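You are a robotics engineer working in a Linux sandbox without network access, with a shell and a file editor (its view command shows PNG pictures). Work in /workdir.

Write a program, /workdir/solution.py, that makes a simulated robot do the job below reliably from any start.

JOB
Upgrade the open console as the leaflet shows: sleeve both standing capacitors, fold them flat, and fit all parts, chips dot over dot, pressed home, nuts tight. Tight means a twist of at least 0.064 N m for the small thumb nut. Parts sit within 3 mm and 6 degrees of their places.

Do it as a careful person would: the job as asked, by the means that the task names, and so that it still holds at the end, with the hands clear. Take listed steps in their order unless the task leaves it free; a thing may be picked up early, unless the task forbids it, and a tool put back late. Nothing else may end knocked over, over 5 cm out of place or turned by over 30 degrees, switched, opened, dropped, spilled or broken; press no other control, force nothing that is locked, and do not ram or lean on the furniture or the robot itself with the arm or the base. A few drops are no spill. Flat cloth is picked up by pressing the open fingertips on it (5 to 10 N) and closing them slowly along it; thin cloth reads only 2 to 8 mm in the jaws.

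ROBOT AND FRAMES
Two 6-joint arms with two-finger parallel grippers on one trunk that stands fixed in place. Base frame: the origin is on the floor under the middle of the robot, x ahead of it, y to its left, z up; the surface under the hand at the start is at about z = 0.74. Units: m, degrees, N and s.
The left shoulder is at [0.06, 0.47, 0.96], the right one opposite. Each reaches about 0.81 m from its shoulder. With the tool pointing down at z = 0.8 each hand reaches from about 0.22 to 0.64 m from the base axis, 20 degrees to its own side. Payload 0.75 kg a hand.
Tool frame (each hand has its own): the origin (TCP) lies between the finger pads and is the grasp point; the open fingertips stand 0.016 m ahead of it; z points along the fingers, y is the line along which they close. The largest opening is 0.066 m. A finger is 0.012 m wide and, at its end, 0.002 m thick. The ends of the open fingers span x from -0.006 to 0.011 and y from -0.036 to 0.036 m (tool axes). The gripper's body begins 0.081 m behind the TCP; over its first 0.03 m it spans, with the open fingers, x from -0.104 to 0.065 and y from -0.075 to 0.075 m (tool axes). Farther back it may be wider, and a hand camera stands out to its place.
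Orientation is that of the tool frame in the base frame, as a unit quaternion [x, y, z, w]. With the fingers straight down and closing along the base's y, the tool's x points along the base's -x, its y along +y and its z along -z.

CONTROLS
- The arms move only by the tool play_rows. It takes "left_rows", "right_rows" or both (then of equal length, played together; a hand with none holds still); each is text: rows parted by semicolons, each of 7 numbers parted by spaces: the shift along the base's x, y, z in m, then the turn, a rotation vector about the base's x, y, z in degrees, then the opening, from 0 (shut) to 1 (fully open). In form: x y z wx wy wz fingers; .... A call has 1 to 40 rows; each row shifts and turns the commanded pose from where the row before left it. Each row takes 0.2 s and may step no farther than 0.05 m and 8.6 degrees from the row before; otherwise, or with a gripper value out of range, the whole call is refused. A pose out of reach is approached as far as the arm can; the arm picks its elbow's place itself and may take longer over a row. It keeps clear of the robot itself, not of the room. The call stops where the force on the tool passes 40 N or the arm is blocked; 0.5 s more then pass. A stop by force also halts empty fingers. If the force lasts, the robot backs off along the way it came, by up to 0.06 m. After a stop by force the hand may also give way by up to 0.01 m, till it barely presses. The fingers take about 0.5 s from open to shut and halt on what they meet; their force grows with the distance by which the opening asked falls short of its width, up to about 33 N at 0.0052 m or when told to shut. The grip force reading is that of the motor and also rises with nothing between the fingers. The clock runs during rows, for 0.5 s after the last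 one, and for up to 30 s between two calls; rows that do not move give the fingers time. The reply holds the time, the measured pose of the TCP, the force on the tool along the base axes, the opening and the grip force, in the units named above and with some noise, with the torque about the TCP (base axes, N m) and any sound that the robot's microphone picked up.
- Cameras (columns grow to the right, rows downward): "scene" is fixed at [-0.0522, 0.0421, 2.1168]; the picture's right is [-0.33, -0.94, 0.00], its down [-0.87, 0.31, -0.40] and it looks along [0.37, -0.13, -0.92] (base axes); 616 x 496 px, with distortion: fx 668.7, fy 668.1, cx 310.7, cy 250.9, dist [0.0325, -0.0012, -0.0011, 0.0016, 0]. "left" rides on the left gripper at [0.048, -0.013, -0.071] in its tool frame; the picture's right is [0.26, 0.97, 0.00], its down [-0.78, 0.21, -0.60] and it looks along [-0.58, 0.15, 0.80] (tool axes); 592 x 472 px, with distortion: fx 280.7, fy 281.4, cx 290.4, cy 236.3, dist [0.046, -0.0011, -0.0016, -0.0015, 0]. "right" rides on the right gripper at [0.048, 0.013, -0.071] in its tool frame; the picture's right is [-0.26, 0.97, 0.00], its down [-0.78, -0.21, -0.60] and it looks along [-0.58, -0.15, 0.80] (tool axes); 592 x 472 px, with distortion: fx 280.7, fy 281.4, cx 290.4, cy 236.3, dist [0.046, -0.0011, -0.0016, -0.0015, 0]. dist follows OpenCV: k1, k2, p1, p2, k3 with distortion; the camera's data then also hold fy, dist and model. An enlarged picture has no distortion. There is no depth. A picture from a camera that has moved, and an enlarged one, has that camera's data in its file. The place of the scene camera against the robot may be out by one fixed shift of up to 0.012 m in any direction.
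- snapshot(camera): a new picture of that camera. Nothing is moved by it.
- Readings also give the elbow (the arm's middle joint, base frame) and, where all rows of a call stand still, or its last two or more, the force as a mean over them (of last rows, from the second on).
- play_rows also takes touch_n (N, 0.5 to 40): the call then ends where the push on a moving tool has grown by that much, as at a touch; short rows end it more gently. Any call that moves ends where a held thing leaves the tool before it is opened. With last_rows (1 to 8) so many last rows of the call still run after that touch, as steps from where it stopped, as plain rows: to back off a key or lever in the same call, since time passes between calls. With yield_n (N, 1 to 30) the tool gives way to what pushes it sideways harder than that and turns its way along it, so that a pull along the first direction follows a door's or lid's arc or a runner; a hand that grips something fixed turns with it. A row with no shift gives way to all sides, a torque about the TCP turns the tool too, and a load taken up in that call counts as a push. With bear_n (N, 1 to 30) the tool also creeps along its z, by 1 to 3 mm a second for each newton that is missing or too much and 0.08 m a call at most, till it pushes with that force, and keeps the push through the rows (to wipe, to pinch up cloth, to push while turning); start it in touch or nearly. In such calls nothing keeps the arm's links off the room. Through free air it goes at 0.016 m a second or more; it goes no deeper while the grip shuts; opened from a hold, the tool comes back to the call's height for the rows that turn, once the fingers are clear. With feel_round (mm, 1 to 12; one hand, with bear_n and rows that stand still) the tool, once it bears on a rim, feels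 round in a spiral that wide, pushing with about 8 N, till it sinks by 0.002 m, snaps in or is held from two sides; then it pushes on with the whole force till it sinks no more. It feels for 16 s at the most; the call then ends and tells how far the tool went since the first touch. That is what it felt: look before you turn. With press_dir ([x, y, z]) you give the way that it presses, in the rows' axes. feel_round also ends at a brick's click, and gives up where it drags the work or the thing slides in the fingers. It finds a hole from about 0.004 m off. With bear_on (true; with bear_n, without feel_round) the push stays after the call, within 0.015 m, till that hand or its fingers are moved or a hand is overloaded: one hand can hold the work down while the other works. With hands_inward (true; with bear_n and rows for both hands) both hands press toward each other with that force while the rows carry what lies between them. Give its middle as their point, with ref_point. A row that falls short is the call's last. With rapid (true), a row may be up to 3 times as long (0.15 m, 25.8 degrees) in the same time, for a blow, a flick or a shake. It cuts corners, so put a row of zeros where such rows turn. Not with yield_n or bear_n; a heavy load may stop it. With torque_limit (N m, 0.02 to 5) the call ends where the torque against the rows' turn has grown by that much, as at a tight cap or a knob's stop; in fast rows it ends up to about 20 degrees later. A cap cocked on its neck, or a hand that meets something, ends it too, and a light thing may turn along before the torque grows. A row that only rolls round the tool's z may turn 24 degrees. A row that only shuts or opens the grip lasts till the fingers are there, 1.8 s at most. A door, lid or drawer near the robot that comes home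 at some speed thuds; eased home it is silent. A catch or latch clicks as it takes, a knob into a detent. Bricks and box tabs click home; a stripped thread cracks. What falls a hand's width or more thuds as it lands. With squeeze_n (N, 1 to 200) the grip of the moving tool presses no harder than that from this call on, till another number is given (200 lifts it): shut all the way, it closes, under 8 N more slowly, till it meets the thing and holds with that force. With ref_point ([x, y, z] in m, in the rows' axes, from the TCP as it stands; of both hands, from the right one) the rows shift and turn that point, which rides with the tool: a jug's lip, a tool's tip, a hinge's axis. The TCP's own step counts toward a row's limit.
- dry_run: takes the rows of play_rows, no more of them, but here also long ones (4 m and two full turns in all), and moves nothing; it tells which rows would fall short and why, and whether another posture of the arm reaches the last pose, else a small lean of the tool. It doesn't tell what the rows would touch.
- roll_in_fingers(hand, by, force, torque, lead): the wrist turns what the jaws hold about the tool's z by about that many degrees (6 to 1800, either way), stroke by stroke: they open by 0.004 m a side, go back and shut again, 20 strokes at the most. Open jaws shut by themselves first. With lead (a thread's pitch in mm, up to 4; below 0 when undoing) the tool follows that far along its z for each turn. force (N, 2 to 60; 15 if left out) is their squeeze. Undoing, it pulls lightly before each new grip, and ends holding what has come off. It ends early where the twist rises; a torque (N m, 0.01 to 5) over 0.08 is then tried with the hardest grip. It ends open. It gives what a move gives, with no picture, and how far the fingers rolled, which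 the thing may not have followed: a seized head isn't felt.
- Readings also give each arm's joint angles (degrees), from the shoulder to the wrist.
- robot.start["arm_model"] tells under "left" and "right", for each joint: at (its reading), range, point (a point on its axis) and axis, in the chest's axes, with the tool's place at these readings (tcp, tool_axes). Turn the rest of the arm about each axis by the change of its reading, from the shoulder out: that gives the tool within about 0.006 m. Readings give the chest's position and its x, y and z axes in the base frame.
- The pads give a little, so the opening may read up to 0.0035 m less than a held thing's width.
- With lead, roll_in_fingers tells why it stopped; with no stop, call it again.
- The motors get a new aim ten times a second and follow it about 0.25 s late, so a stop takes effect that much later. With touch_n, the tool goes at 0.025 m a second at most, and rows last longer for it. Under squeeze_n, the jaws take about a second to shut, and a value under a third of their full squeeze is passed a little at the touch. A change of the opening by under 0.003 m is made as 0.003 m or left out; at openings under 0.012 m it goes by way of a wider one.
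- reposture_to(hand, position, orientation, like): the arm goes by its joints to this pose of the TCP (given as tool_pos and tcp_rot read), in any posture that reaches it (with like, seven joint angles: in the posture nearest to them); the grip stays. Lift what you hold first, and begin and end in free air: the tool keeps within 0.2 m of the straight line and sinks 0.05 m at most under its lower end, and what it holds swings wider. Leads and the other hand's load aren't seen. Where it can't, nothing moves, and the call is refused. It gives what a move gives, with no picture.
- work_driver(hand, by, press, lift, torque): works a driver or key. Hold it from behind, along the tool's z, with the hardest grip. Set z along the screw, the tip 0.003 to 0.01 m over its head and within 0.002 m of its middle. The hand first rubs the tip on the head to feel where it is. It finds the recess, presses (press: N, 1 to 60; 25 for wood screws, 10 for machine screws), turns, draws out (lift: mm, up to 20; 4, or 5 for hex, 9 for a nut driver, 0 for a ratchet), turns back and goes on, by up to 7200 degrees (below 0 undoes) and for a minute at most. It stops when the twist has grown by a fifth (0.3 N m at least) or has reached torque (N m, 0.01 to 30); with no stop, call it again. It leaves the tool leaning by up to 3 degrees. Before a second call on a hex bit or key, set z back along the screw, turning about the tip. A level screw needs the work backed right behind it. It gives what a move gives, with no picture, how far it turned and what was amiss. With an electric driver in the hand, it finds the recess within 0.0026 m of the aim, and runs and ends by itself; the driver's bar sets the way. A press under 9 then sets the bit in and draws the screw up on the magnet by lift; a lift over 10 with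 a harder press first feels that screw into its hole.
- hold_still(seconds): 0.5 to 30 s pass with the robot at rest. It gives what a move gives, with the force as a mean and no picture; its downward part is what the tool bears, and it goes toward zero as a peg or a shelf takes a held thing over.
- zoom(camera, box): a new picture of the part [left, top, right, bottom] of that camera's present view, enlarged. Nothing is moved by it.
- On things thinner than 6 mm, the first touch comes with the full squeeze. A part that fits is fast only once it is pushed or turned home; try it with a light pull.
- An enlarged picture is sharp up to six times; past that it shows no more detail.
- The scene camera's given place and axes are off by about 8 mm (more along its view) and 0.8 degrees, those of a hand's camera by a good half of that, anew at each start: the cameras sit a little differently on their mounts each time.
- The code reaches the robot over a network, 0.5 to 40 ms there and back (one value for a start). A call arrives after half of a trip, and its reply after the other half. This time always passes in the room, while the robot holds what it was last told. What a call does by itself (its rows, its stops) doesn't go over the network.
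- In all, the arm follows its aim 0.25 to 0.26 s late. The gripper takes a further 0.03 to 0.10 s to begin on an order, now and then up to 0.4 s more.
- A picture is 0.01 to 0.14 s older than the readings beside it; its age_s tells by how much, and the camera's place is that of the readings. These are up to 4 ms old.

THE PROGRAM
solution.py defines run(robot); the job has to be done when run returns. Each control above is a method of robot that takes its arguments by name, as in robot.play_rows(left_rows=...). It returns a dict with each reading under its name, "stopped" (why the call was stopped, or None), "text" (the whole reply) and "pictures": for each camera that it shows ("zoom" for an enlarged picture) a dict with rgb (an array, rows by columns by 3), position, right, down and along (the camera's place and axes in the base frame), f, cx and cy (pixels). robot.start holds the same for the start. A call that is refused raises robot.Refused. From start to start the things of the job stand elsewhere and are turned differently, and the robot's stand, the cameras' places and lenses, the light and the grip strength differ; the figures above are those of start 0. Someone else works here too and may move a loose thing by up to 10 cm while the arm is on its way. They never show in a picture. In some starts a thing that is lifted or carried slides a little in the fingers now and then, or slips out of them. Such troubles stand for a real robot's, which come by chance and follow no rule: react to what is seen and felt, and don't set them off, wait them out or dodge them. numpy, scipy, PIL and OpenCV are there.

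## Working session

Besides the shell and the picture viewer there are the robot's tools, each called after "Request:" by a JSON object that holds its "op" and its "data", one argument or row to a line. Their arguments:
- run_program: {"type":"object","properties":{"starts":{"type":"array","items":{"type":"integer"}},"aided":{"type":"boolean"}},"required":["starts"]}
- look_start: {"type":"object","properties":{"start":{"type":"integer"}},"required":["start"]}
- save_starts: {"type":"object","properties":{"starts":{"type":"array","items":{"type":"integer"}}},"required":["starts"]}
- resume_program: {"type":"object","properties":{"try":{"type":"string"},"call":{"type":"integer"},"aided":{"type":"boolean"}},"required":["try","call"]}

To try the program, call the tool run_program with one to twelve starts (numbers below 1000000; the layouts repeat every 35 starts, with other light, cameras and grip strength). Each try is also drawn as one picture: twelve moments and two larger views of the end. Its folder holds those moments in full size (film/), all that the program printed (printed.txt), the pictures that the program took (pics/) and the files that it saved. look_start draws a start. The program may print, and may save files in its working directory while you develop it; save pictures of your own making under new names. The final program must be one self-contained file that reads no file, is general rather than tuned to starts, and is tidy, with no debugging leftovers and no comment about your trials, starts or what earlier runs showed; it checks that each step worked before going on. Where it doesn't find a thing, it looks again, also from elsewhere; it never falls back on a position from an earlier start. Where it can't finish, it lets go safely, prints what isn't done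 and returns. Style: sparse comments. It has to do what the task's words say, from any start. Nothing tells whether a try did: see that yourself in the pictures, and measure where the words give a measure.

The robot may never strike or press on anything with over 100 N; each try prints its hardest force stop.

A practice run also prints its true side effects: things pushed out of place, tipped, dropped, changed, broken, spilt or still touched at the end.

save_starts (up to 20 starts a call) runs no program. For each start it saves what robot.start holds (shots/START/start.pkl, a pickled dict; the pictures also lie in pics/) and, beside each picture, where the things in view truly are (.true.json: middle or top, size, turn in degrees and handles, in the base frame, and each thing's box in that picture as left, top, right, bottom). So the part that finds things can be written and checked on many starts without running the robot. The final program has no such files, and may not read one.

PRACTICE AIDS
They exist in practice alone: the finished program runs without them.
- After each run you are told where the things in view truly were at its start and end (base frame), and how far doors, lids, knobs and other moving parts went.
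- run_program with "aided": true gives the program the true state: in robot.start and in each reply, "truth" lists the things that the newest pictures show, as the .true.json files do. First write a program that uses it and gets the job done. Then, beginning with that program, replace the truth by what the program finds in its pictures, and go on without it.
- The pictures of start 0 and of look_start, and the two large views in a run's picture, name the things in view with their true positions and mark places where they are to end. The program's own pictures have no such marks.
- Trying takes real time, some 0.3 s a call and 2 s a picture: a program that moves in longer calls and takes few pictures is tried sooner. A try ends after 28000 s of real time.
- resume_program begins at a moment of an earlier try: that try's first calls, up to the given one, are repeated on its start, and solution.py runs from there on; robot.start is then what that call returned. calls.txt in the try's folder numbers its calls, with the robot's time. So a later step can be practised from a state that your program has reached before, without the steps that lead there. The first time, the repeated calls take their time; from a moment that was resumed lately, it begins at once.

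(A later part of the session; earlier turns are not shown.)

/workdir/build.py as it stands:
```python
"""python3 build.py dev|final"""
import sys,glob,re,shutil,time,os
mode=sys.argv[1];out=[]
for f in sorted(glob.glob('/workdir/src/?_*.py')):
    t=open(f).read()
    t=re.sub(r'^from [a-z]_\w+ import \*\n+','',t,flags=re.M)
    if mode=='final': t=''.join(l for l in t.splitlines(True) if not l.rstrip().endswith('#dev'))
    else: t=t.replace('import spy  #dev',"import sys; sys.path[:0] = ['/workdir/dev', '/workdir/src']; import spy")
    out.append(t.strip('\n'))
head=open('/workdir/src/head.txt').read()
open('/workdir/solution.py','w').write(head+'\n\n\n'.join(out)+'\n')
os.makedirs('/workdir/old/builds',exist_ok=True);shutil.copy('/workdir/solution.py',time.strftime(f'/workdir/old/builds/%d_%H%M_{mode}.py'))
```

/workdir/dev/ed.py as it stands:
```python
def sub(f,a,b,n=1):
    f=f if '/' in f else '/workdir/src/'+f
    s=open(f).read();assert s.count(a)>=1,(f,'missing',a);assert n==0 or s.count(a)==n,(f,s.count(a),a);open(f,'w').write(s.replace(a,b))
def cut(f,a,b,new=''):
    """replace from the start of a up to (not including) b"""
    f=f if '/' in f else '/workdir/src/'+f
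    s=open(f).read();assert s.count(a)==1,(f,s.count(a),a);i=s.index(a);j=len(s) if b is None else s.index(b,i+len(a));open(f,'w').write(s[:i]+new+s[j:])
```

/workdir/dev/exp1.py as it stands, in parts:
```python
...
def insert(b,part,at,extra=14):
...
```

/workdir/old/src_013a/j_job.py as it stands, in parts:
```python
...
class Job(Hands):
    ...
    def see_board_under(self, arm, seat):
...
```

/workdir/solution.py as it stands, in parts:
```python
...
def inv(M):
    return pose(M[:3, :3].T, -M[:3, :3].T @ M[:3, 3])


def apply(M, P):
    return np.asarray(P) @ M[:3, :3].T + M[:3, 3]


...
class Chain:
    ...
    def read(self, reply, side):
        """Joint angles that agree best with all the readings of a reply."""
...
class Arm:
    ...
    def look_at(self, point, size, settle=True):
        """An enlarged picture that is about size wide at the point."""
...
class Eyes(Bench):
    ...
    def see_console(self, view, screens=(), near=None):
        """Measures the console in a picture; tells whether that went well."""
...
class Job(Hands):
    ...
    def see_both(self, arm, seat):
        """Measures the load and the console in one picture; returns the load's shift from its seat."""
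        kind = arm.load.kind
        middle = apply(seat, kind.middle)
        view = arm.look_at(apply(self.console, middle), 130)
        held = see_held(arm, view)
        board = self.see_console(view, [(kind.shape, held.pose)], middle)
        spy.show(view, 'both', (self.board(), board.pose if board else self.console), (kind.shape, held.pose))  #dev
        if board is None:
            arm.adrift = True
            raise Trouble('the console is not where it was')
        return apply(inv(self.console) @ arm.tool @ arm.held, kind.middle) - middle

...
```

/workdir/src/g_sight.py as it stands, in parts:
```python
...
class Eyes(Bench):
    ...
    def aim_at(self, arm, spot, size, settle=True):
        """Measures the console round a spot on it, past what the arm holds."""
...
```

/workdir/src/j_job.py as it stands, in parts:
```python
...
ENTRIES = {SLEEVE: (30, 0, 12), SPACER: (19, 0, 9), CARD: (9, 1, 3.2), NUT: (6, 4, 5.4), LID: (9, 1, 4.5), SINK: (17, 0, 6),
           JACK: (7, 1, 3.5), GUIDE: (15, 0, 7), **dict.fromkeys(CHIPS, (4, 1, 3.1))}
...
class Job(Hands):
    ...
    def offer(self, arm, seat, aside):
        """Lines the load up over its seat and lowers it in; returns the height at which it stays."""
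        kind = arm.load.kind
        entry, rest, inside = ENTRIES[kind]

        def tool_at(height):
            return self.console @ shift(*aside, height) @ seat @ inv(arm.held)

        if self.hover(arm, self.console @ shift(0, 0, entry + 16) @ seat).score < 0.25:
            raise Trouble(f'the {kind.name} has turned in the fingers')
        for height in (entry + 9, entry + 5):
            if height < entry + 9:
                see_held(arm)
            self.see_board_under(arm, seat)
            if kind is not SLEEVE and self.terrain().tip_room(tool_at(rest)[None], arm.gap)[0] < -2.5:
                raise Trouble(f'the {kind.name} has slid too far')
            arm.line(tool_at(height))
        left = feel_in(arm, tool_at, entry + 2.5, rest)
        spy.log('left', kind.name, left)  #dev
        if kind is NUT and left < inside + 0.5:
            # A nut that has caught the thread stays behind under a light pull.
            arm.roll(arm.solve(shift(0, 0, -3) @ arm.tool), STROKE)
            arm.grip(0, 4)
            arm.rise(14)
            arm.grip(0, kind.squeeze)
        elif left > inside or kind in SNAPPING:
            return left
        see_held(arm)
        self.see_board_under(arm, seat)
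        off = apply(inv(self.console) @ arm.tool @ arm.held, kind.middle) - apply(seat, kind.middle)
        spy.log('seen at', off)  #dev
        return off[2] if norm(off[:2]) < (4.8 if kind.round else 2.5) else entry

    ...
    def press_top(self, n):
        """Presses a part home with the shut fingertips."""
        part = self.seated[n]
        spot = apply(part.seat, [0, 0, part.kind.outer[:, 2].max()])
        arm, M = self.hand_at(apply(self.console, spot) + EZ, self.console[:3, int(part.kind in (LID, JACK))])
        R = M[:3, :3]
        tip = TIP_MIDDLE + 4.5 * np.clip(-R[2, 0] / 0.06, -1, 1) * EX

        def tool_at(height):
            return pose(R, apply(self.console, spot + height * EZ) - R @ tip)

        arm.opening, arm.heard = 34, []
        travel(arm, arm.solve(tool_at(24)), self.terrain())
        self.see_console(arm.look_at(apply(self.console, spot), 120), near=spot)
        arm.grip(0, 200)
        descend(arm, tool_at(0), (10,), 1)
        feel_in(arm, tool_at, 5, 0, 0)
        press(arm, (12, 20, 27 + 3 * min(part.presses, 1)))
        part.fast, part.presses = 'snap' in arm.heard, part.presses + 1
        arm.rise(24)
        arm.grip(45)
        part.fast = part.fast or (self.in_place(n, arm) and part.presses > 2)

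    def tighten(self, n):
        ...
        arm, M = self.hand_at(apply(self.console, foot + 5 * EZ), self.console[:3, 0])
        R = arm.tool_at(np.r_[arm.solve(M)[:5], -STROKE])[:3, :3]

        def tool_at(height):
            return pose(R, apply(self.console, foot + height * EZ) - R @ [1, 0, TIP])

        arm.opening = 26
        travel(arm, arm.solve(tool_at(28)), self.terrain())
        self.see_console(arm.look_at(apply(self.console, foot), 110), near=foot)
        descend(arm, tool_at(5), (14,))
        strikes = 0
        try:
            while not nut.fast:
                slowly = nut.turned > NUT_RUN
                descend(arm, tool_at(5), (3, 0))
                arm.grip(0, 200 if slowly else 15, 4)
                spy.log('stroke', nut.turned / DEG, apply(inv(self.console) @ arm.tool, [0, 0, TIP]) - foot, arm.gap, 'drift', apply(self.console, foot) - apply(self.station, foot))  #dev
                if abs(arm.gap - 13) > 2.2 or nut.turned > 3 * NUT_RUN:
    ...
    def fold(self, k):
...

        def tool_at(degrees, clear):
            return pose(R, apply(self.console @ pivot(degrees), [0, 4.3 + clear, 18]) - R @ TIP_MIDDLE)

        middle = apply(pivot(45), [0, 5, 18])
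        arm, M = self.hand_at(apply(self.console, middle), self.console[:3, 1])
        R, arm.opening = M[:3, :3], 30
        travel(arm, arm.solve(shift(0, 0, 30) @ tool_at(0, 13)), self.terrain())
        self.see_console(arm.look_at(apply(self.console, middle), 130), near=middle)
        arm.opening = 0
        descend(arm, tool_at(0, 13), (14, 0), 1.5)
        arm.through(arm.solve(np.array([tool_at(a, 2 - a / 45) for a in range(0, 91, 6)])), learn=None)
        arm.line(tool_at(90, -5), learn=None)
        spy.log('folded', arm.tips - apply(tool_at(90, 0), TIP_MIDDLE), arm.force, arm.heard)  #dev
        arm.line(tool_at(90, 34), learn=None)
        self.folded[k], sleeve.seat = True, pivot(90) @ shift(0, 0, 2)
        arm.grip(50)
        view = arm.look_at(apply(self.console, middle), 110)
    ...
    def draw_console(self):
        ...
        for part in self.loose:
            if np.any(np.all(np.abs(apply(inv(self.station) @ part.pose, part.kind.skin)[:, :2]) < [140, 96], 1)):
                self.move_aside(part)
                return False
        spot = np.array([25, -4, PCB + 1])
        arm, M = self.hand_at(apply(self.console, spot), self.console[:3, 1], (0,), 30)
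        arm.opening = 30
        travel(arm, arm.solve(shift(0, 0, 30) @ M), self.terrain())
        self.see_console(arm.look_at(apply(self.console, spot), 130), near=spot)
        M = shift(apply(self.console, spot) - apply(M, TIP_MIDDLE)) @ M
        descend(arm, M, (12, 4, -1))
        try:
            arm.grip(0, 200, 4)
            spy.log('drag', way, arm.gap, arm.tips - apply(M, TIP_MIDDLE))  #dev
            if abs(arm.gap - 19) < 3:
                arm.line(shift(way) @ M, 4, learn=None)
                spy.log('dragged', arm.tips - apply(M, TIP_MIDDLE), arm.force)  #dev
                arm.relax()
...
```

```bash
cd /workdir && cat > /tmp/e2.py <<'EOF'
import sys; sys.path.insert(0,'dev')
from ed import *
f='src/j_job.py'
sub(f, """        entry, rest, inside = ENTRIES[kind]

        def tool_at""", """        entry, rest, inside = ENTRIES[kind]
        middle = apply(seat, kind.middle)

        def tool_at""")
sub(f, "self.see_board_under(arm, seat)", "self.aim_at(arm, middle, 130, False)", 0)
sub(f, "apply(inv(self.console) @ arm.tool @ arm.held, kind.middle) - apply(seat, kind.middle)", "apply(inv(self.console) @ arm.tool @ arm.held, kind.middle) - middle")
sub(f, """        self.see_console(arm.look_at(apply(self.console, spot), 120), near=spot)
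""", """        self.aim_at(arm, spot, 120)
""")
sub(f, """        self.see_console(arm.look_at(apply(self.console, foot), 110), near=foot)
""", """        self.aim_at(arm, foot, 110)
""")
sub(f, """        self.see_console(arm.look_at(apply(self.console, middle), 130), near=middle)
""", """        self.aim_at(arm, middle, 130)
""")
sub(f, """        self.see_console(arm.look_at(apply(self.console, spot), 130), near=spot)
""", """        self.aim_at(arm, spot, 130)
""")
EOF
python3 /tmp/e2.py; python3 dev/lint.py; python3 build.py final && python3 -c "
import ast,sys
s=open('solution.py').read(); ast.parse(s); print(len(s.splitlines()), 'spy' in s, 'STAT' in s)
import solution"; python3 build.py dev; python3 -c "import solution"; cat dev/spy.py
```

```text
dups []
undefined y in top
undefined x in top
undefined z in top
undefined at in top
undefined turn in top
undefined self in top
unused ['about_tips']
unread attrs []
unknown self/arm attrs {'SIZE', 'WAYS', 'n', 'ORIGIN'}
longest line 160
2607 False False
import pickle,time,os,numpy as np,cv2
class Spy:
    """counts calls, gathers truth, logs replies"""
    def __init__(s,robot):
        s._r=robot;s.start=robot.start;s.Refused=robot.Refused;s.n=0;s.truth=[];s.t=0
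        s.f=open('replies.pkl','wb');s._keep('start',{},robot.start)
    def _keep(s,name,kw,r):
        for t in r.get('truth') or []:
            s.truth=[o for o in s.truth if o['name']!=t['name'] or (np.linalg.norm(np.subtract(o['centre'],t['centre']))>0.008 and any(k in t['name'] for k in('sleeve','spacer','nut','static','capac')))]+[t]
        s.t=r.get('t',s.t)
        d={k:v for k,v in r.items() if k!='pictures'};d['pictures']={c:{k:v for k,v in p.items() if k!='rgb'} for c,p in (r.get('pictures') or {}).items()}
        pickle.dump((s.n,name,kw,d),s.f);s.f.flush()
    def __getattr__(s,name):
        def call(**kw):
            s.n+=1
            r=getattr(s._r,name)(**kw);s._keep(name,kw,r);return r
        return call
S=None
def start(robot):
    global S,F,V
    S=Spy(robot);F=open('log.txt','w');V=open('views.pkl','wb');np.set_printoptions(precision=2,suppress=True,linewidth=200);return S
def log(*a):
    if S is None: print(*a);return
    print(f'[{S.n} {S.t:.0f}s]',*[round(float(x),2) if isinstance(x,(float,np.floating)) else x for x in a],file=F,flush=True)
def keep(view,arm,**kw):
    if S is None: return
    view.n=S.n
    pickle.dump(dict(n=S.n,side=arm.side,cam=view.camera,mount=arm.mount,gap=arm.gap,f=view.f,cx=view.middle[0],cy=view.middle[1],**kw),V);V.flush()
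def state(tag,**kw):
    if S is not None: pickle.dump(dict(n=S.n,tag=tag,**kw),V);V.flush()
def show(view,tag,*items):
    if S is None: return
    from a_base import inv,apply
    im=np.ascontiguousarray((255*(view.rgb[...,::-1]/255.)**.75).astype(np.uint8))
    for (shape,M),col in zip(items,[(0,255,255),(255,0,255),(0,0,255)]+[(255,255,0)]*50):
        L=inv(view.camera)@M
        for u in view.pixel(apply(L,shape.edges(inv(L)[:3,3])[0])):
            if np.abs(u).max()<3000: cv2.circle(im,tuple((u*16).astype(int)),14,col,-1,cv2.LINE_AA,4)
    cv2.putText(im,f'{getattr(view,"n",S.n)} {tag}',(4,16),0,0.55,(0,255,255),2)
    os.makedirs('dbg',exist_ok=True);cv2.imwrite(f'dbg/{getattr(view,"n",S.n):04d}_{tag.split()[0]}.jpg',im,[1,85])
def crash():
    import traceback;log('CRASH',traceback.format_exc())
def cpu():
    import resource;return f'cpu {time.process_time():.0f} s, {resource.getrusage(0).ru_maxrss//1024} MB'
```

```bash
cd /workdir && free -m; cat /sys/fs/cgroup/memory.max 2>/dev/null; df -h /workdir | tail -1; du -sh runs; ps aux --sort=-rss | head -5; grep -h "END" runs/012_*/log.txt
```

```text
               total        used        free      shared  buff/cache   available
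Mem:            3984         326        3584          13         304        3658
Swap:              0           0           0
/dev/vda        252G  4.2G   78G   6% /
2.4G	runs
USER       PID %CPU %MEM    VSZ   RSS TTY      STAT START   TIME COMMAND
root         1  0.6  0.3  69348 14520 ?        S<Ll 13:27   3:19 /process_api --firecracker-init --addr 0.0.0.0:2024 --max-ws-buffer-size 32768 --block-local-connections --log-vsock-port 5002 --control-vsock-port 5001 --listen-vsock-port 2024 --tcp-readiness-only --auth-required
agent      447  0.0  0.1   6108  5164 ?        Ss   13:28   0:02 bash /dev/fd/3
agent     9075  0.0  0.1   7112  4176 ?        R    22:07   0:00 ps aux --sort=-rss
[1342 2014s] END [] cpu 306 s, 382 MB
[1827 2888s] END ['fit the boot chip', 'fit the thumb nut', 'fit the thumb nut'] cpu 812 s, 368 MB
[1183 1830s] END [] cpu 314 s, 369 MB
[1742 2842s] END ['fit the boot chip', 'fit the memory chip'] cpu 749 s, 368 MB
```

Request:
{"op": "run_program", "data": {
  "starts": [13,5,14,15,4,1,3,6,7,8]
}}

```text
start 13: the program ran to its end; ended at 2298 s after 1482 calls; force stops 0; side effects: none; picture: runs/013_start13/film.png
truly, at the start (base frame, m): open console middle [0.475, -0.05, 0.766], turned -90.0 degrees; shrink sleeve middle [0.291, 0.144, 0.744], turned 56.0 degrees; shrink sleeve middle [0.29, 0.242, 0.744], turned 21.0 degrees; nylon spacer middle [0.345, -0.003, 0.751], turned -64.0 degrees; nylon spacer middle [0.347, -0.324, 0.751], turned 38.0 degrees; heat sink middle [0.281, 0.103, 0.752], turned 7.0 degrees; cartridge guide middle [0.561, -0.313, 0.758], turned -69.0 degrees; static memory chip middle [0.503, 0.15, 0.749], turned -34.0 degrees; static memory chip middle [0.343, 0.207, 0.749], turned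 47.0 degrees; upgrade card middle [0.42, -0.285, 0.761], turned -90.0 degrees; small thumb nut middle [0.515, -0.323, 0.751], turned 38.0 degrees; small thumb nut middle [0.356, -0.469, 0.747], turned -88.0 degrees; graphics chip middle [0.333, -0.258, 0.75], turned -137.0 degrees; modulator lid middle [0.52, 0.245, 0.757], turned -90.0 degrees; jack block middle [0.442, -0.406, 0.764], turned 156.0 degrees; standing blue capacitor middle [0.477, 0.034, 0.785], turned to 0.0 degrees (shut 0.0, open 90.0)
truly, at the end (base frame, m): open console middle [0.474, -0.05, 0.766], turned -91.0 degrees; shrink sleeve middle [0.458, 0.003, 0.772], turned -91.0 degrees; shrink sleeve middle [0.46, 0.035, 0.772], turned -91.0 degrees; nylon spacer middle [0.468, -0.119, 0.771], turned -80.0 degrees; heat sink middle [0.533, 0.002, 0.78], turned -91.0 degrees; cartridge guide middle [0.53, -0.074, 0.778], turned 89.0 degrees; static memory chip middle [0.419, 0.035, 0.77], turned -91.0 degrees; static memory chip middle [0.418, -0.019, 0.77], turned -91.0 degrees; boot chip middle [0.417, -0.076, 0.77], turned -91.0 degrees; upgrade card middle [0.469, -0.074, 0.774], turned -91.0 degrees; small thumb nut middle [0.469, -0.119, 0.785], turned 147.0 degrees; small thumb nut middle [0.47, -0.029, 0.785], turned 106.0 degrees; graphics chip middle [0.469, -0.074, 0.783], turned -91.0 degrees; modulator lid middle [0.518, 0.052, 0.784], turned -91.0 degrees; jack block middle [0.512, -0.159, 0.781], turned -91.0 degrees
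truly, parts that move: standing blue capacitor turns from 0 (shut) to 90 (open) degrees: 0 at the start, -1.9 to 90 on the way, 90 at the end; standing brown capacitor turns from 0 (shut) to 90 (open) degrees: 0 at the start, -6.7 to 90 on the way, 90 at the end
The console is upgraded.

start 5: the program ran to its end; ended at 1730 s after 1135 calls; force stops 0; side effects: none; picture: runs/013_start5/film.png
truly, at the start (base frame, m): open console middle [0.475, -0.05, 0.766], turned -90.0 degrees; shrink sleeve middle [0.269, 0.058, 0.744], turned -140.0 degrees; shrink sleeve middle [0.307, 0.375, 0.744], turned -85.0 degrees; nylon spacer middle [0.331, -0.118, 0.751], turned 137.0 degrees; nylon spacer middle [0.519, -0.321, 0.751], turned 14.0 degrees; heat sink middle [0.52, 0.155, 0.757], turned -90.0 degrees; cartridge guide middle [0.555, -0.26, 0.758], turned -90.0 degrees; static memory chip middle [0.399, 0.151, 0.749], turned 139.0 degrees; static memory chip middle [0.387, 0.332, 0.744], turned 14.0 degrees; boot chip middle [0.288, 0.254, 0.748], turned 109.0 degrees; upgrade card middle [0.385, -0.321, 0.753], turned -68.0 degrees; small thumb nut middle [0.323, -0.302, 0.751], turned -30.0 degrees; small thumb nut middle [0.498, -0.42, 0.747], turned 14.0 degrees; graphics chip middle [0.278, -0.173, 0.744], turned 94.0 degrees; modulator lid middle [0.52, 0.245, 0.757], turned -90.0 degrees; jack block middle [0.574, -0.437, 0.749], turned -62.0 degrees
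truly, at the end (base frame, m): open console middle [0.476, -0.051, 0.766], turned -92.0 degrees; shrink sleeve middle [0.461, 0.001, 0.772], turned -92.0 degrees; shrink sleeve middle [0.461, 0.033, 0.772], turned -92.0 degrees; nylon spacer middle [0.469, -0.121, 0.771], turned 61.0 degrees; heat sink middle [0.535, -0.001, 0.78], turned -92.0 degrees; cartridge guide middle [0.531, -0.077, 0.778], turned 88.0 degrees; static memory chip middle [0.421, -0.02, 0.77], turned -92.0 degrees; static memory chip middle [0.422, 0.034, 0.77], turned -92.0 degrees; boot chip middle [0.419, -0.078, 0.77], turned -92.0 degrees; upgrade card middle [0.471, -0.076, 0.774], turned -92.0 degrees; small thumb nut middle [0.472, -0.031, 0.785], turned -74.0 degrees; small thumb nut middle [0.469, -0.121, 0.785], turned 73.0 degrees; graphics chip middle [0.471, -0.076, 0.783], turned -92.0 degrees; modulator lid middle [0.521, 0.049, 0.784], turned -92.0 degrees; jack block middle [0.512, -0.161, 0.781], turned -92.0 degrees
The console is upgraded.

start 14: the program ran to its end; ended at 1458 s after 993 calls; force stops 0; side effects: none; picture: runs/013_start14/film.png
truly, at the start (base frame, m): open console middle [0.525, -0.05, 0.766], turned -90.0 degrees; shrink sleeve middle [0.332, 0.089, 0.744], turned 140.0 degrees; shrink sleeve middle [0.578, 0.288, 0.749], turned 0.0 degrees; nylon spacer middle [0.344, -0.202, 0.746], turned -119.0 degrees; nylon spacer middle [0.349, -0.266, 0.746], turned 139.0 degrees; heat sink middle [0.318, 0.015, 0.752], turned -136.0 degrees; cartridge guide middle [0.598, -0.319, 0.758], turned -1.0 degrees; static memory chip middle [0.323, -0.045, 0.744], turned -12.0 degrees; static memory chip middle [0.345, 0.207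, 0.744], turned -85.0 degrees; boot chip middle [0.45, 0.368, 0.744], turned 51.0 degrees; upgrade card middle [0.47, -0.285, 0.761], turned -90.0 degrees; small thumb nut middle [0.404, -0.288, 0.751], turned -44.0 degrees; small thumb nut middle [0.517, -0.385, 0.751], turned -156.0 degrees; graphics chip middle [0.578, -0.233, 0.749], turned 160.0 degrees; modulator lid middle [0.57, 0.245, 0.757], turned -90.0 degrees; jack block middle [0.515, -0.457, 0.753], turned -22.0 degrees
truly, at the end (base frame, m): open console middle [0.502, -0.072, 0.766], turned -91.0 degrees; shrink sleeve middle [0.486, 0.012, 0.772], turned -90.0 degrees; shrink sleeve middle [0.485, -0.02, 0.772], turned -90.0 degrees; nylon spacer middle [0.497, -0.142, 0.771], turned 136.0 degrees; heat sink middle [0.561, -0.02, 0.78], turned 90.0 degrees; cartridge guide middle [0.558, -0.096, 0.778], turned 90.0 degrees; static memory chip middle [0.447, 0.012, 0.77], turned -91.0 degrees; static memory chip middle [0.446, -0.042, 0.77], turned -91.0 degrees; boot chip middle [0.446, -0.1, 0.77], turned -91.0 degrees; upgrade card middle [0.498, -0.097, 0.774], turned -90.0 degrees; small thumb nut middle [0.497, -0.142, 0.785], turned -15.0 degrees; small thumb nut middle [0.498, -0.052, 0.785], turned -45.0 degrees; graphics chip middle [0.498, -0.097, 0.783], turned -90.0 degrees; modulator lid middle [0.545, 0.03, 0.784], turned -91.0 degrees; jack block middle [0.541, -0.181, 0.781], turned -91.0 degrees
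The console is upgraded.

start 15: the program ran to its end; ended at 2927 s after 1677 calls; force stops 1, the hardest at 40 N; side effects: none; picture: runs/013_start15/film.png
truly, at the start (base frame, m): open console middle [0.475, -0.05, 0.766], turned -90.0 degrees; shrink sleeve middle [0.559, 0.153, 0.749], turned -10.0 degrees; shrink sleeve middle [0.361, 0.222, 0.749], turned -3.0 degrees; nylon spacer middle [0.327, -0.071, 0.751], turned -25.0 degrees; heat sink middle [0.278, -0.041, 0.752], turned 88.0 degrees; cartridge guide middle [0.555, -0.26, 0.758], turned -90.0 degrees; static memory chip middle [0.317, 0.153, 0.752], turned -57.0 degrees; static memory chip middle [0.288, 0.293, 0.744], turned 89.0 degrees; boot chip middle [0.414, 0.338, 0.744], turned 161.0 degrees; upgrade card middle [0.363, -0.264, 0.754], turned -20.0 degrees; small thumb nut middle [0.509, -0.289, 0.751], turned 27.0 degrees; small thumb nut middle [0.294, -0.381, 0.747], turned 9.0 degrees; graphics chip middle [0.274, -0.164, 0.744], turned 64.0 degrees; modulator lid middle [0.52, 0.245, 0.757], turned -90.0 degrees; jack block middle [0.476, -0.431, 0.753], turned 90.0 degrees; standing blue capacitor middle [0.477, 0.034, 0.785], turned to 0.0 degrees (shut 0.0, open 90.0)
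truly, at the end (base frame, m): open console middle [0.466, -0.054, 0.766], turned -90.0 degrees; shrink sleeve middle [0.451, -0.002, 0.772], turned -90.0 degrees; shrink sleeve middle [0.451, 0.03, 0.772], turned -90.0 degrees; nylon spacer middle [0.462, -0.035, 0.771], turned -59.0 degrees; heat sink middle [0.523, -0.002, 0.78], turned -90.0 degrees; cartridge guide middle [0.522, -0.078, 0.778], turned -90.0 degrees; static memory chip middle [0.41, -0.024, 0.77], turned -89.0 degrees; static memory chip middle [0.409, 0.03, 0.77], turned -90.0 degrees; boot chip middle [0.41, -0.082, 0.77], turned -90.0 degrees; upgrade card middle [0.462, -0.079, 0.774], turned -90.0 degrees; small thumb nut middle [0.462, -0.034, 0.785], turned -11.0 degrees; small thumb nut middle [0.294, -0.381, 0.747], turned 9.0 degrees; graphics chip middle [0.274, -0.164, 0.744], turned 64.0 degrees; modulator lid middle [0.507, 0.048, 0.784], turned -90.0 degrees; jack block middle [0.507, -0.163, 0.781], turned -90.0 degrees
truly, parts that move: standing blue capacitor turns from 0 (shut) to 90 (open) degrees: 0 at the start, -6.7 to 90 on the way, 90 at the end; standing brown capacitor turns from 0 (shut) to 90 (open) degrees: 0 at the start, -4.1 to 90 on the way, 90 at the end
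Not done: fit the thumb nut, fit the thumb nut, fit the graphics chip

start 4: the program ran to its end; ended at 94 s after 45 calls; force stops 0; side effects: none; picture: runs/013_start4/film.png
truly, at the start (base frame, m): open console middle [0.472, -0.07, 0.766], turned 95.0 degrees; shrink sleeve middle [0.295, 0.104, 0.744], turned -94.0 degrees; shrink sleeve middle [0.358, 0.232, 0.749], turned 17.0 degrees; nylon spacer middle [0.323, 0.025, 0.751], turned 3.0 degrees; nylon spacer middle [0.316, -0.346, 0.751], turned -47.0 degrees; heat sink middle [0.584, 0.105, 0.757], turned 85.0 degrees; cartridge guide middle [0.555, -0.31, 0.758], turned -90.0 degrees; static memory chip middle [0.486, 0.114, 0.749], turned 163.0 degrees; static memory chip middle [0.279, 0.248, 0.744], turned 63.0 degrees; boot chip middle [0.571, 0.29, 0.744], turned -159.0 degrees; upgrade card middle [0.453, -0.314, 0.753], turned 107.0 degrees; small thumb nut middle [0.295, -0.38, 0.747], turned 88.0 degrees; graphics chip middle [0.29, -0.306, 0.751], turned 147.0 degrees; modulator lid middle [0.52, 0.195, 0.757], turned -90.0 degrees; jack block middle [0.464, -0.42, 0.758], turned -149.0 degrees; standing brown capacitor middle [0.474, -0.122, 0.785], turned to 0.0 degrees (shut 0.0, open 90.0)
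truly, at the end (base frame, m): open console middle [0.472, -0.07, 0.766], turned 95.0 degrees; shrink sleeve middle [0.295, 0.104, 0.744], turned -94.0 degrees; shrink sleeve middle [0.358, 0.232, 0.749], turned 17.0 degrees; nylon spacer middle [0.323, 0.025, 0.751], turned 3.0 degrees; nylon spacer middle [0.316, -0.346, 0.751], turned -47.0 degrees; heat sink middle [0.584, 0.105, 0.757], turned 85.0 degrees; cartridge guide middle [0.555, -0.31, 0.758], turned -90.0 degrees; static memory chip middle [0.486, 0.114, 0.749], turned 163.0 degrees; static memory chip middle [0.279, 0.248, 0.744], turned 63.0 degrees; boot chip middle [0.571, 0.29, 0.744], turned -159.0 degrees; upgrade card middle [0.453, -0.314, 0.753], turned 107.0 degrees; small thumb nut middle [0.295, -0.38, 0.747], turned 88.0 degrees; small thumb nut middle [0.529, -0.48, 0.747], turned 177.0 degrees; graphics chip middle [0.29, -0.306, 0.751], turned 147.0 degrees; modulator lid middle [0.52, 0.195, 0.757], turned -90.0 degrees; jack block middle [0.464, -0.42, 0.758], turned -149.0 degrees
truly, parts that move: standing brown capacitor turns from 0 (shut) to 90 (open) degrees: 0 at the start, 0 to 0 on the way, 0 at the end; standing blue capacitor turns from 0 (shut) to 90 (open) degrees: 0 at the start, 0 to 0 on the way, 0 at the end
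Stopped: attempt to get argmin of an empty sequence
Not done: fit the sleeve, fit the sleeve, fit the boot chip, fit the memory chip, fit the memory chip, fit the spacer, fit the spacer, fit the upgrade card, fit the thumb nut, fit the thumb nut, fit the graphics chip, fit the modulator lid, fit the heat sink, fit the jack block, fit the cartridge guide, fold a capacitor, fold a capacitor

start 1: the program ran to its end; ended at 3093 s after 1775 calls; force stops 1, the hardest at 40 N; side effects: none; picture: runs/013_start1/film.png
truly, at the start (base frame, m): open console middle [0.475, -0.05, 0.766], turned -90.0 degrees; shrink sleeve middle [0.583, 0.131, 0.749], turned 0.0 degrees; shrink sleeve middle [0.326, 0.247, 0.749], turned -9.0 degrees; nylon spacer middle [0.368, -0.084, 0.751], turned 176.0 degrees; nylon spacer middle [0.342, -0.296, 0.751], turned -4.0 degrees; heat sink middle [0.583, 0.162, 0.757], turned -30.0 degrees; cartridge guide middle [0.555, -0.26, 0.758], turned -90.0 degrees; static memory chip middle [0.269, 0.07, 0.744], turned 153.0 degrees; static memory chip middle [0.295, 0.297, 0.748], turned 99.0 degrees; boot chip middle [0.367, 0.338, 0.744], turned 30.0 degrees; upgrade card middle [0.415, -0.329, 0.758], turned 74.0 degrees; small thumb nut middle [0.328, -0.26, 0.751], turned -107.0 degrees; small thumb nut middle [0.453, -0.479, 0.747], turned -61.0 degrees; graphics chip middle [0.49, -0.255, 0.757], turned -90.0 degrees; modulator lid middle [0.52, 0.245, 0.757], turned -90.0 degrees; jack block middle [0.572, -0.375, 0.758], turned -49.0 degrees
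truly, at the end (base frame, m): open console middle [0.474, -0.052, 0.766], turned -90.0 degrees; shrink sleeve middle [0.459, -0.001, 0.772], turned -90.0 degrees; shrink sleeve middle [0.459, 0.032, 0.772], turned -90.0 degrees; nylon spacer middle [0.47, -0.122, 0.771], turned 134.0 degrees; heat sink middle [0.532, 0.0, 0.78], turned -90.0 degrees; cartridge guide middle [0.529, -0.077, 0.778], turned -90.0 degrees; static memory chip middle [0.417, -0.023, 0.77], turned -90.0 degrees; static memory chip middle [0.295, 0.297, 0.748], turned 99.0 degrees; boot chip middle [0.418, -0.081, 0.77], turned -90.0 degrees; upgrade card middle [0.47, -0.078, 0.774], turned -90.0 degrees; small thumb nut middle [0.47, -0.033, 0.785], turned 44.0 degrees; small thumb nut middle [0.47, -0.122, 0.785], turned 120.0 degrees; graphics chip middle [0.47, -0.077, 0.783], turned -90.0 degrees; modulator lid middle [0.515, 0.05, 0.784], turned -90.0 degrees; jack block middle [0.514, -0.161, 0.781], turned -90.0 degrees
Not done: fit the memory chip

start 3: the program ran to its end; ended at 1929 s after 1310 calls; force stops 0; side effects: none; picture: runs/013_start3/film.png
truly, at the start (base frame, m): open console middle [0.525, -0.1, 0.766], turned -90.0 degrees; shrink sleeve middle [0.324, -0.004, 0.744], turned -100.0 degrees; shrink sleeve middle [0.636, 0.13, 0.749], turned 5.0 degrees; nylon spacer middle [0.396, -0.137, 0.751], turned -166.0 degrees; nylon spacer middle [0.367, -0.329, 0.751], turned 121.0 degrees; heat sink middle [0.523, 0.099, 0.757], turned 3.0 degrees; cartridge guide middle [0.603, -0.337, 0.758], turned -111.0 degrees; static memory chip middle [0.376, 0.092, 0.749], turned -116.0 degrees; static memory chip middle [0.682, 0.194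, 0.744], turned -111.0 degrees; boot chip middle [0.443, 0.259, 0.755], turned 36.0 degrees; upgrade card middle [0.47, -0.335, 0.761], turned -90.0 degrees; small thumb nut middle [0.405, -0.323, 0.751], turned 170.0 degrees; small thumb nut middle [0.34, -0.498, 0.747], turned -7.0 degrees; graphics chip middle [0.54, -0.305, 0.757], turned -90.0 degrees; modulator lid middle [0.57, 0.195, 0.757], turned -90.0 degrees; jack block middle [0.445, -0.525, 0.753], turned -159.0 degrees
truly, at the end (base frame, m): open console middle [0.515, -0.101, 0.766], turned -91.0 degrees; shrink sleeve middle [0.531, -0.045, 0.771], turned 98.0 degrees; shrink sleeve middle [0.5, -0.017, 0.772], turned 89.0 degrees; heat sink middle [0.574, -0.05, 0.78], turned 89.0 degrees; cartridge guide middle [0.571, -0.126, 0.778], turned -91.0 degrees; static memory chip middle [0.46, -0.07, 0.77], turned -91.0 degrees; static memory chip middle [0.461, -0.016, 0.77], turned -91.0 degrees; boot chip middle [0.459, -0.128, 0.77], turned -91.0 degrees; upgrade card middle [0.511, -0.126, 0.774], turned -91.0 degrees; small thumb nut middle [0.512, -0.081, 0.785], turned -115.0 degrees; small thumb nut middle [0.51, -0.171, 0.785], turned 118.0 degrees; graphics chip middle [0.511, -0.126, 0.783], turned -91.0 degrees; modulator lid middle [0.559, 0.0, 0.784], turned -91.0 degrees; jack block middle [0.553, -0.211, 0.781], turned -91.0 degrees
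The console is upgraded.

start 6: the program ran to its end; ended at 2273 s after 1259 calls; force stops 0; side effects: none; picture: runs/013_start6/film.png
truly, at the start (base frame, m): open console middle [0.475, -0.1, 0.766], turned -90.0 degrees; shrink sleeve middle [0.299, 0.106, 0.744], turned -75.0 degrees; shrink sleeve middle [0.54, 0.138, 0.749], turned 5.0 degrees; nylon spacer middle [0.418, -0.256, 0.751], turned 176.0 degrees; nylon spacer middle [0.525, -0.364, 0.751], turned -162.0 degrees; heat sink middle [0.576, 0.092, 0.757], turned 158.0 degrees; cartridge guide middle [0.555, -0.31, 0.758], turned -90.0 degrees; static memory chip middle [0.463, 0.095, 0.749], turned -26.0 degrees; static memory chip middle [0.448, 0.152, 0.749], turned 52.0 degrees; boot chip middle [0.328, 0.186, 0.75], turned -163.0 degrees; upgrade card middle [0.42, -0.335, 0.761], turned -90.0 degrees; small thumb nut middle [0.47, -0.368, 0.751], turned -155.0 degrees; small thumb nut middle [0.389, -0.509, 0.747], turned 31.0 degrees; graphics chip middle [0.277, -0.32, 0.744], turned -85.0 degrees; modulator lid middle [0.52, 0.195, 0.757], turned -90.0 degrees; jack block middle [0.453, -0.512, 0.753], turned -150.0 degrees
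truly, at the end (base frame, m): open console middle [0.473, -0.102, 0.766], turned -89.0 degrees; shrink sleeve middle [0.458, -0.05, 0.772], turned -89.0 degrees; shrink sleeve middle [0.457, -0.018, 0.772], turned 91.0 degrees; nylon spacer middle [0.468, -0.082, 0.771], turned -168.0 degrees; heat sink middle [0.53, -0.049, 0.78], turned 91.0 degrees; cartridge guide middle [0.529, -0.125, 0.778], turned 91.0 degrees; static memory chip middle [0.416, -0.073, 0.77], turned -89.0 degrees; static memory chip middle [0.416, -0.019, 0.77], turned -89.0 degrees; boot chip middle [0.417, -0.131, 0.77], turned -89.0 degrees; upgrade card middle [0.469, -0.127, 0.774], turned -89.0 degrees; small thumb nut middle [0.468, -0.082, 0.785], turned -101.0 degrees; small thumb nut middle [0.47, -0.172, 0.785], turned -102.0 degrees; graphics chip middle [0.469, -0.127, 0.783], turned -89.0 degrees; modulator lid middle [0.513, 0.001, 0.784], turned -89.0 degrees; jack block middle [0.514, -0.21, 0.781], turned -89.0 degrees
The console is upgraded.

start 7: the program ran to its end; ended at 2297 s after 1389 calls; force stops 0; side effects: none; picture: runs/013_start7/film.png
truly, at the start (base frame, m): open console middle [0.475, -0.05, 0.766], turned -90.0 degrees; shrink sleeve middle [0.268, -0.06, 0.744], turned 108.0 degrees; shrink sleeve middle [0.548, 0.176, 0.749], turned -10.0 degrees; nylon spacer middle [0.331, 0.033, 0.751], turned 100.0 degrees; nylon spacer middle [0.595, -0.28, 0.751], turned -52.0 degrees; heat sink middle [0.492, 0.133, 0.757], turned -127.0 degrees; cartridge guide middle [0.555, -0.26, 0.758], turned -90.0 degrees; static memory chip middle [0.403, 0.146, 0.749], turned 72.0 degrees; static memory chip middle [0.345, 0.209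, 0.749], turned -25.0 degrees; boot chip middle [0.614, 0.216, 0.748], turned 76.0 degrees; upgrade card middle [0.444, -0.274, 0.753], turned -90.0 degrees; small thumb nut middle [0.36, -0.271, 0.751], turned 71.0 degrees; small thumb nut middle [0.469, -0.468, 0.747], turned -162.0 degrees; graphics chip middle [0.49, -0.255, 0.757], turned -90.0 degrees; modulator lid middle [0.52, 0.245, 0.757], turned -90.0 degrees; jack block middle [0.41, -0.373, 0.758], turned 48.0 degrees
truly, at the end (base frame, m): open console middle [0.472, -0.051, 0.766], turned -89.0 degrees; shrink sleeve middle [0.455, 0.001, 0.772], turned -89.0 degrees; shrink sleeve middle [0.455, 0.033, 0.772], turned -89.0 degrees; nylon spacer middle [0.468, -0.031, 0.771], turned 13.0 degrees; heat sink middle [0.529, 0.001, 0.78], turned -90.0 degrees; cartridge guide middle [0.529, -0.074, 0.778], turned -89.0 degrees; static memory chip middle [0.416, -0.022, 0.77], turned -89.0 degrees; static memory chip middle [0.415, 0.032, 0.77], turned -89.0 degrees; boot chip middle [0.614, 0.216, 0.748], turned 76.0 degrees; upgrade card middle [0.468, -0.076, 0.774], turned -89.0 degrees; small thumb nut middle [0.468, -0.031, 0.785], turned 54.0 degrees; small thumb nut middle [0.469, -0.121, 0.785], turned 28.0 degrees; graphics chip middle [0.468, -0.076, 0.783], turned -89.0 degrees; modulator lid middle [0.513, 0.051, 0.784], turned -89.0 degrees; jack block middle [0.513, -0.16, 0.781], turned -89.0 degrees
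Not done: fit the boot chip

start 8: the program ran to its end; ended at 1453 s after 1008 calls; force stops 0; side effects: none; picture: runs/013_start8/film.png
truly, at the start (base frame, m): open console middle [0.425, -0.05, 0.766], turned -90.0 degrees; shrink sleeve middle [0.354, 0.143, 0.749], turned -7.0 degrees; shrink sleeve middle [0.422, 0.255, 0.749], turned 1.0 degrees; nylon spacer middle [0.545, -0.146, 0.751], turned 59.0 degrees; nylon spacer middle [0.265, -0.294, 0.751], turned 86.0 degrees; heat sink middle [0.488, 0.142, 0.757], turned 88.0 degrees; cartridge guide middle [0.505, -0.26, 0.758], turned -90.0 degrees; static memory chip middle [0.411, 0.144, 0.749], turned -153.0 degrees; static memory chip middle [0.286, 0.351, 0.744], turned -129.0 degrees; boot chip middle [0.354, 0.285, 0.749], turned 85.0 degrees; upgrade card middle [0.37, -0.285, 0.761], turned -90.0 degrees; small thumb nut middle [0.304, -0.311, 0.751], turned 105.0 degrees; small thumb nut middle [0.378, -0.395, 0.751], turned 145.0 degrees; graphics chip middle [0.44, -0.255, 0.757], turned -90.0 degrees; modulator lid middle [0.47, 0.245, 0.757], turned -90.0 degrees; jack block middle [0.507, -0.371, 0.754], turned -38.0 degrees
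truly, at the end (base frame, m): open console middle [0.424, -0.051, 0.766], turned -89.0 degrees; shrink sleeve middle [0.408, 0.001, 0.772], turned -89.0 degrees; shrink sleeve middle [0.406, 0.033, 0.772], turned -89.0 degrees; heat sink middle [0.481, 0.002, 0.78], turned 91.0 degrees; cartridge guide middle [0.48, -0.074, 0.778], turned 91.0 degrees; static memory chip middle [0.367, -0.022, 0.77], turned -89.0 degrees; static memory chip middle [0.366, 0.032, 0.77], turned -89.0 degrees; boot chip middle [0.368, -0.08, 0.77], turned -89.0 degrees; upgrade card middle [0.42, -0.076, 0.774], turned -89.0 degrees; small thumb nut middle [0.421, -0.121, 0.785], turned 121.0 degrees; small thumb nut middle [0.419, -0.031, 0.785], turned 57.0 degrees; graphics chip middle [0.42, -0.076, 0.783], turned -89.0 degrees; modulator lid middle [0.464, 0.052, 0.784], turned 91.0 degrees; jack block middle [0.465, -0.159, 0.781], turned -89.0 degrees; standing blue capacitor middle [0.411, 0.033, 0.773], turned to 90.0 degrees (shut 0.0, open 90.0)
truly, parts that move: standing blue capacitor turns from 0 (shut) to 90 (open) degrees: 90 at the start, 90 to 90 on the way, 90 at the end
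The console is upgraded.
```

```bash
cd /workdir; cp -r src old/src_013; cat dev/sm.py; python3 dev/sm.py 013_start13 013_start5 013_start14 013_start15 013_start4 013_start1 013_start3 013_start6 013_start7 013_start8 2>&1 | cut -c1-220 | head -200
```

```text
import sys,re
for run in sys.argv[1:]:
    print('==',run);line='';t0=0
    for l in open(f'/workdir/runs/{run}/log.txt'):
        m=re.match(r'\[(\d+) (\d+)s\] (.*)',l)
        if not m:
            if 'Error' in l or 'File' in l: line+='\n   '+l.strip()[-110:]
            continue
        n,t,s=m.groups();w=s.split()
        if w[0]=='plan': line+=f' @{n}:'+re.search(r'(left|right) (final|stage) (\S+)',s).expand(r'\1').upper()[0]+('f' if 'final' in s else 's')+re.search(r'(final|stage) (\S+)',s)[2]
        elif w[0]=='left': line+=f' left={w[-1]}'
        elif w[0]=='sway': line+='~'
        elif w[0]=='seen': line+=' seen'+s[7:].replace('  ',' ')
        elif w[0]=='press': line+=f' p{w[1]}'+('!' if 'snap' in s else '')
        elif w[0]=='slid': line+=' SLID'
        elif w[0]=='study': line+=' st'
        elif w[0]=='stroke': line+=' |' if abs(float(w[-1])-13)<2.2 else f' |gap{w[-1]}'
        elif w[0]=='twist' and float(w[2])>.13: line+=f' tw{w[2]}'
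        elif w[0]=='fold': line+=' fold'+s[5:s.index(']')+1]
        elif w[0]=='in': line+=' in('+re.search(r' (\d\.\d+) \[',s)[1]+')'
        elif w[0] in('search','look','drag','tight'): line+=' '+w[0].upper()
        elif w[0] in('TROUBLE','CRASH'): line+=f' <<{n} {s[8:90]}>>'
        elif w[0]=='STEP': print(f'{w[1]:>2} {w[2][:6]} {"" if w[-1]=="True" else "FAILED"} {int(t)-t0}s{line}');line='';t0=int(t)
        elif w[0]=='END': print(line,s)
== 013_start13
 0 sleeve  301s @126:Lf2.53~~ left=18.19 left=0.59 seen [0.57 0.6 1.12] in(0.86)
 1 sleeve  160s @194:Lf3.63 TIGHT left=-0.31 <<235 the console is not where it was>> @254:Lf2.45~ left=1.15 seen [0.36 1.66 0.93] in(0.72)
 2 boot  144s fold[0.8  0.34 0.27 0.25 0.27 0.28] fold[0.64 0.21 0.2  0.18 0.26 0.15] @323:Lf1.57 left=1.88 p10 p18 p24 in(0.35) in(0.4) in(0.42) st @373:Rf0.48 left=1.4 p10 p18!
 3 memory  413s @407:Lf0.83~~ left=2.59 p10 p18 p24 in(0.38) in(0.36) in(0.38) st @456:Lf2.15 TIGHT <<470 the memory chip has turned in the fingers>> @481:Rf0.6 <<485 the memory chip does not lie as it seemed to>> st @48
 4 memory  318s st SEARCH @715:Rs0.24 SEARCH @783:Rf0.88 SLID left=1.43 p10 p18 p24 in(0.8) p12 p20!
 5 spacer  66s @836:Rf0.61~~ left=0.84 seen [-0.07 -0.02 -0.22] in(0.82)
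 6 spacer  49s @882:Rf0.42 left=-0.41 seen [-0.53 0.49 -0.24] in(0.89)
 7 upgrad  51s @922:Rf0.35~ left=1.2 p10 p18!
Traceback (most recent call last):
  File "/workdir/dev/sm.py", line 17, in <module>
    elif w[0]=='stroke': line+=' |' if abs(float(w[-1])-13)<2.2 else f' |gap{w[-1]}'
                                           ~~~~~^^^^^^^
ValueError: could not convert string to float: '-0.04]'
```

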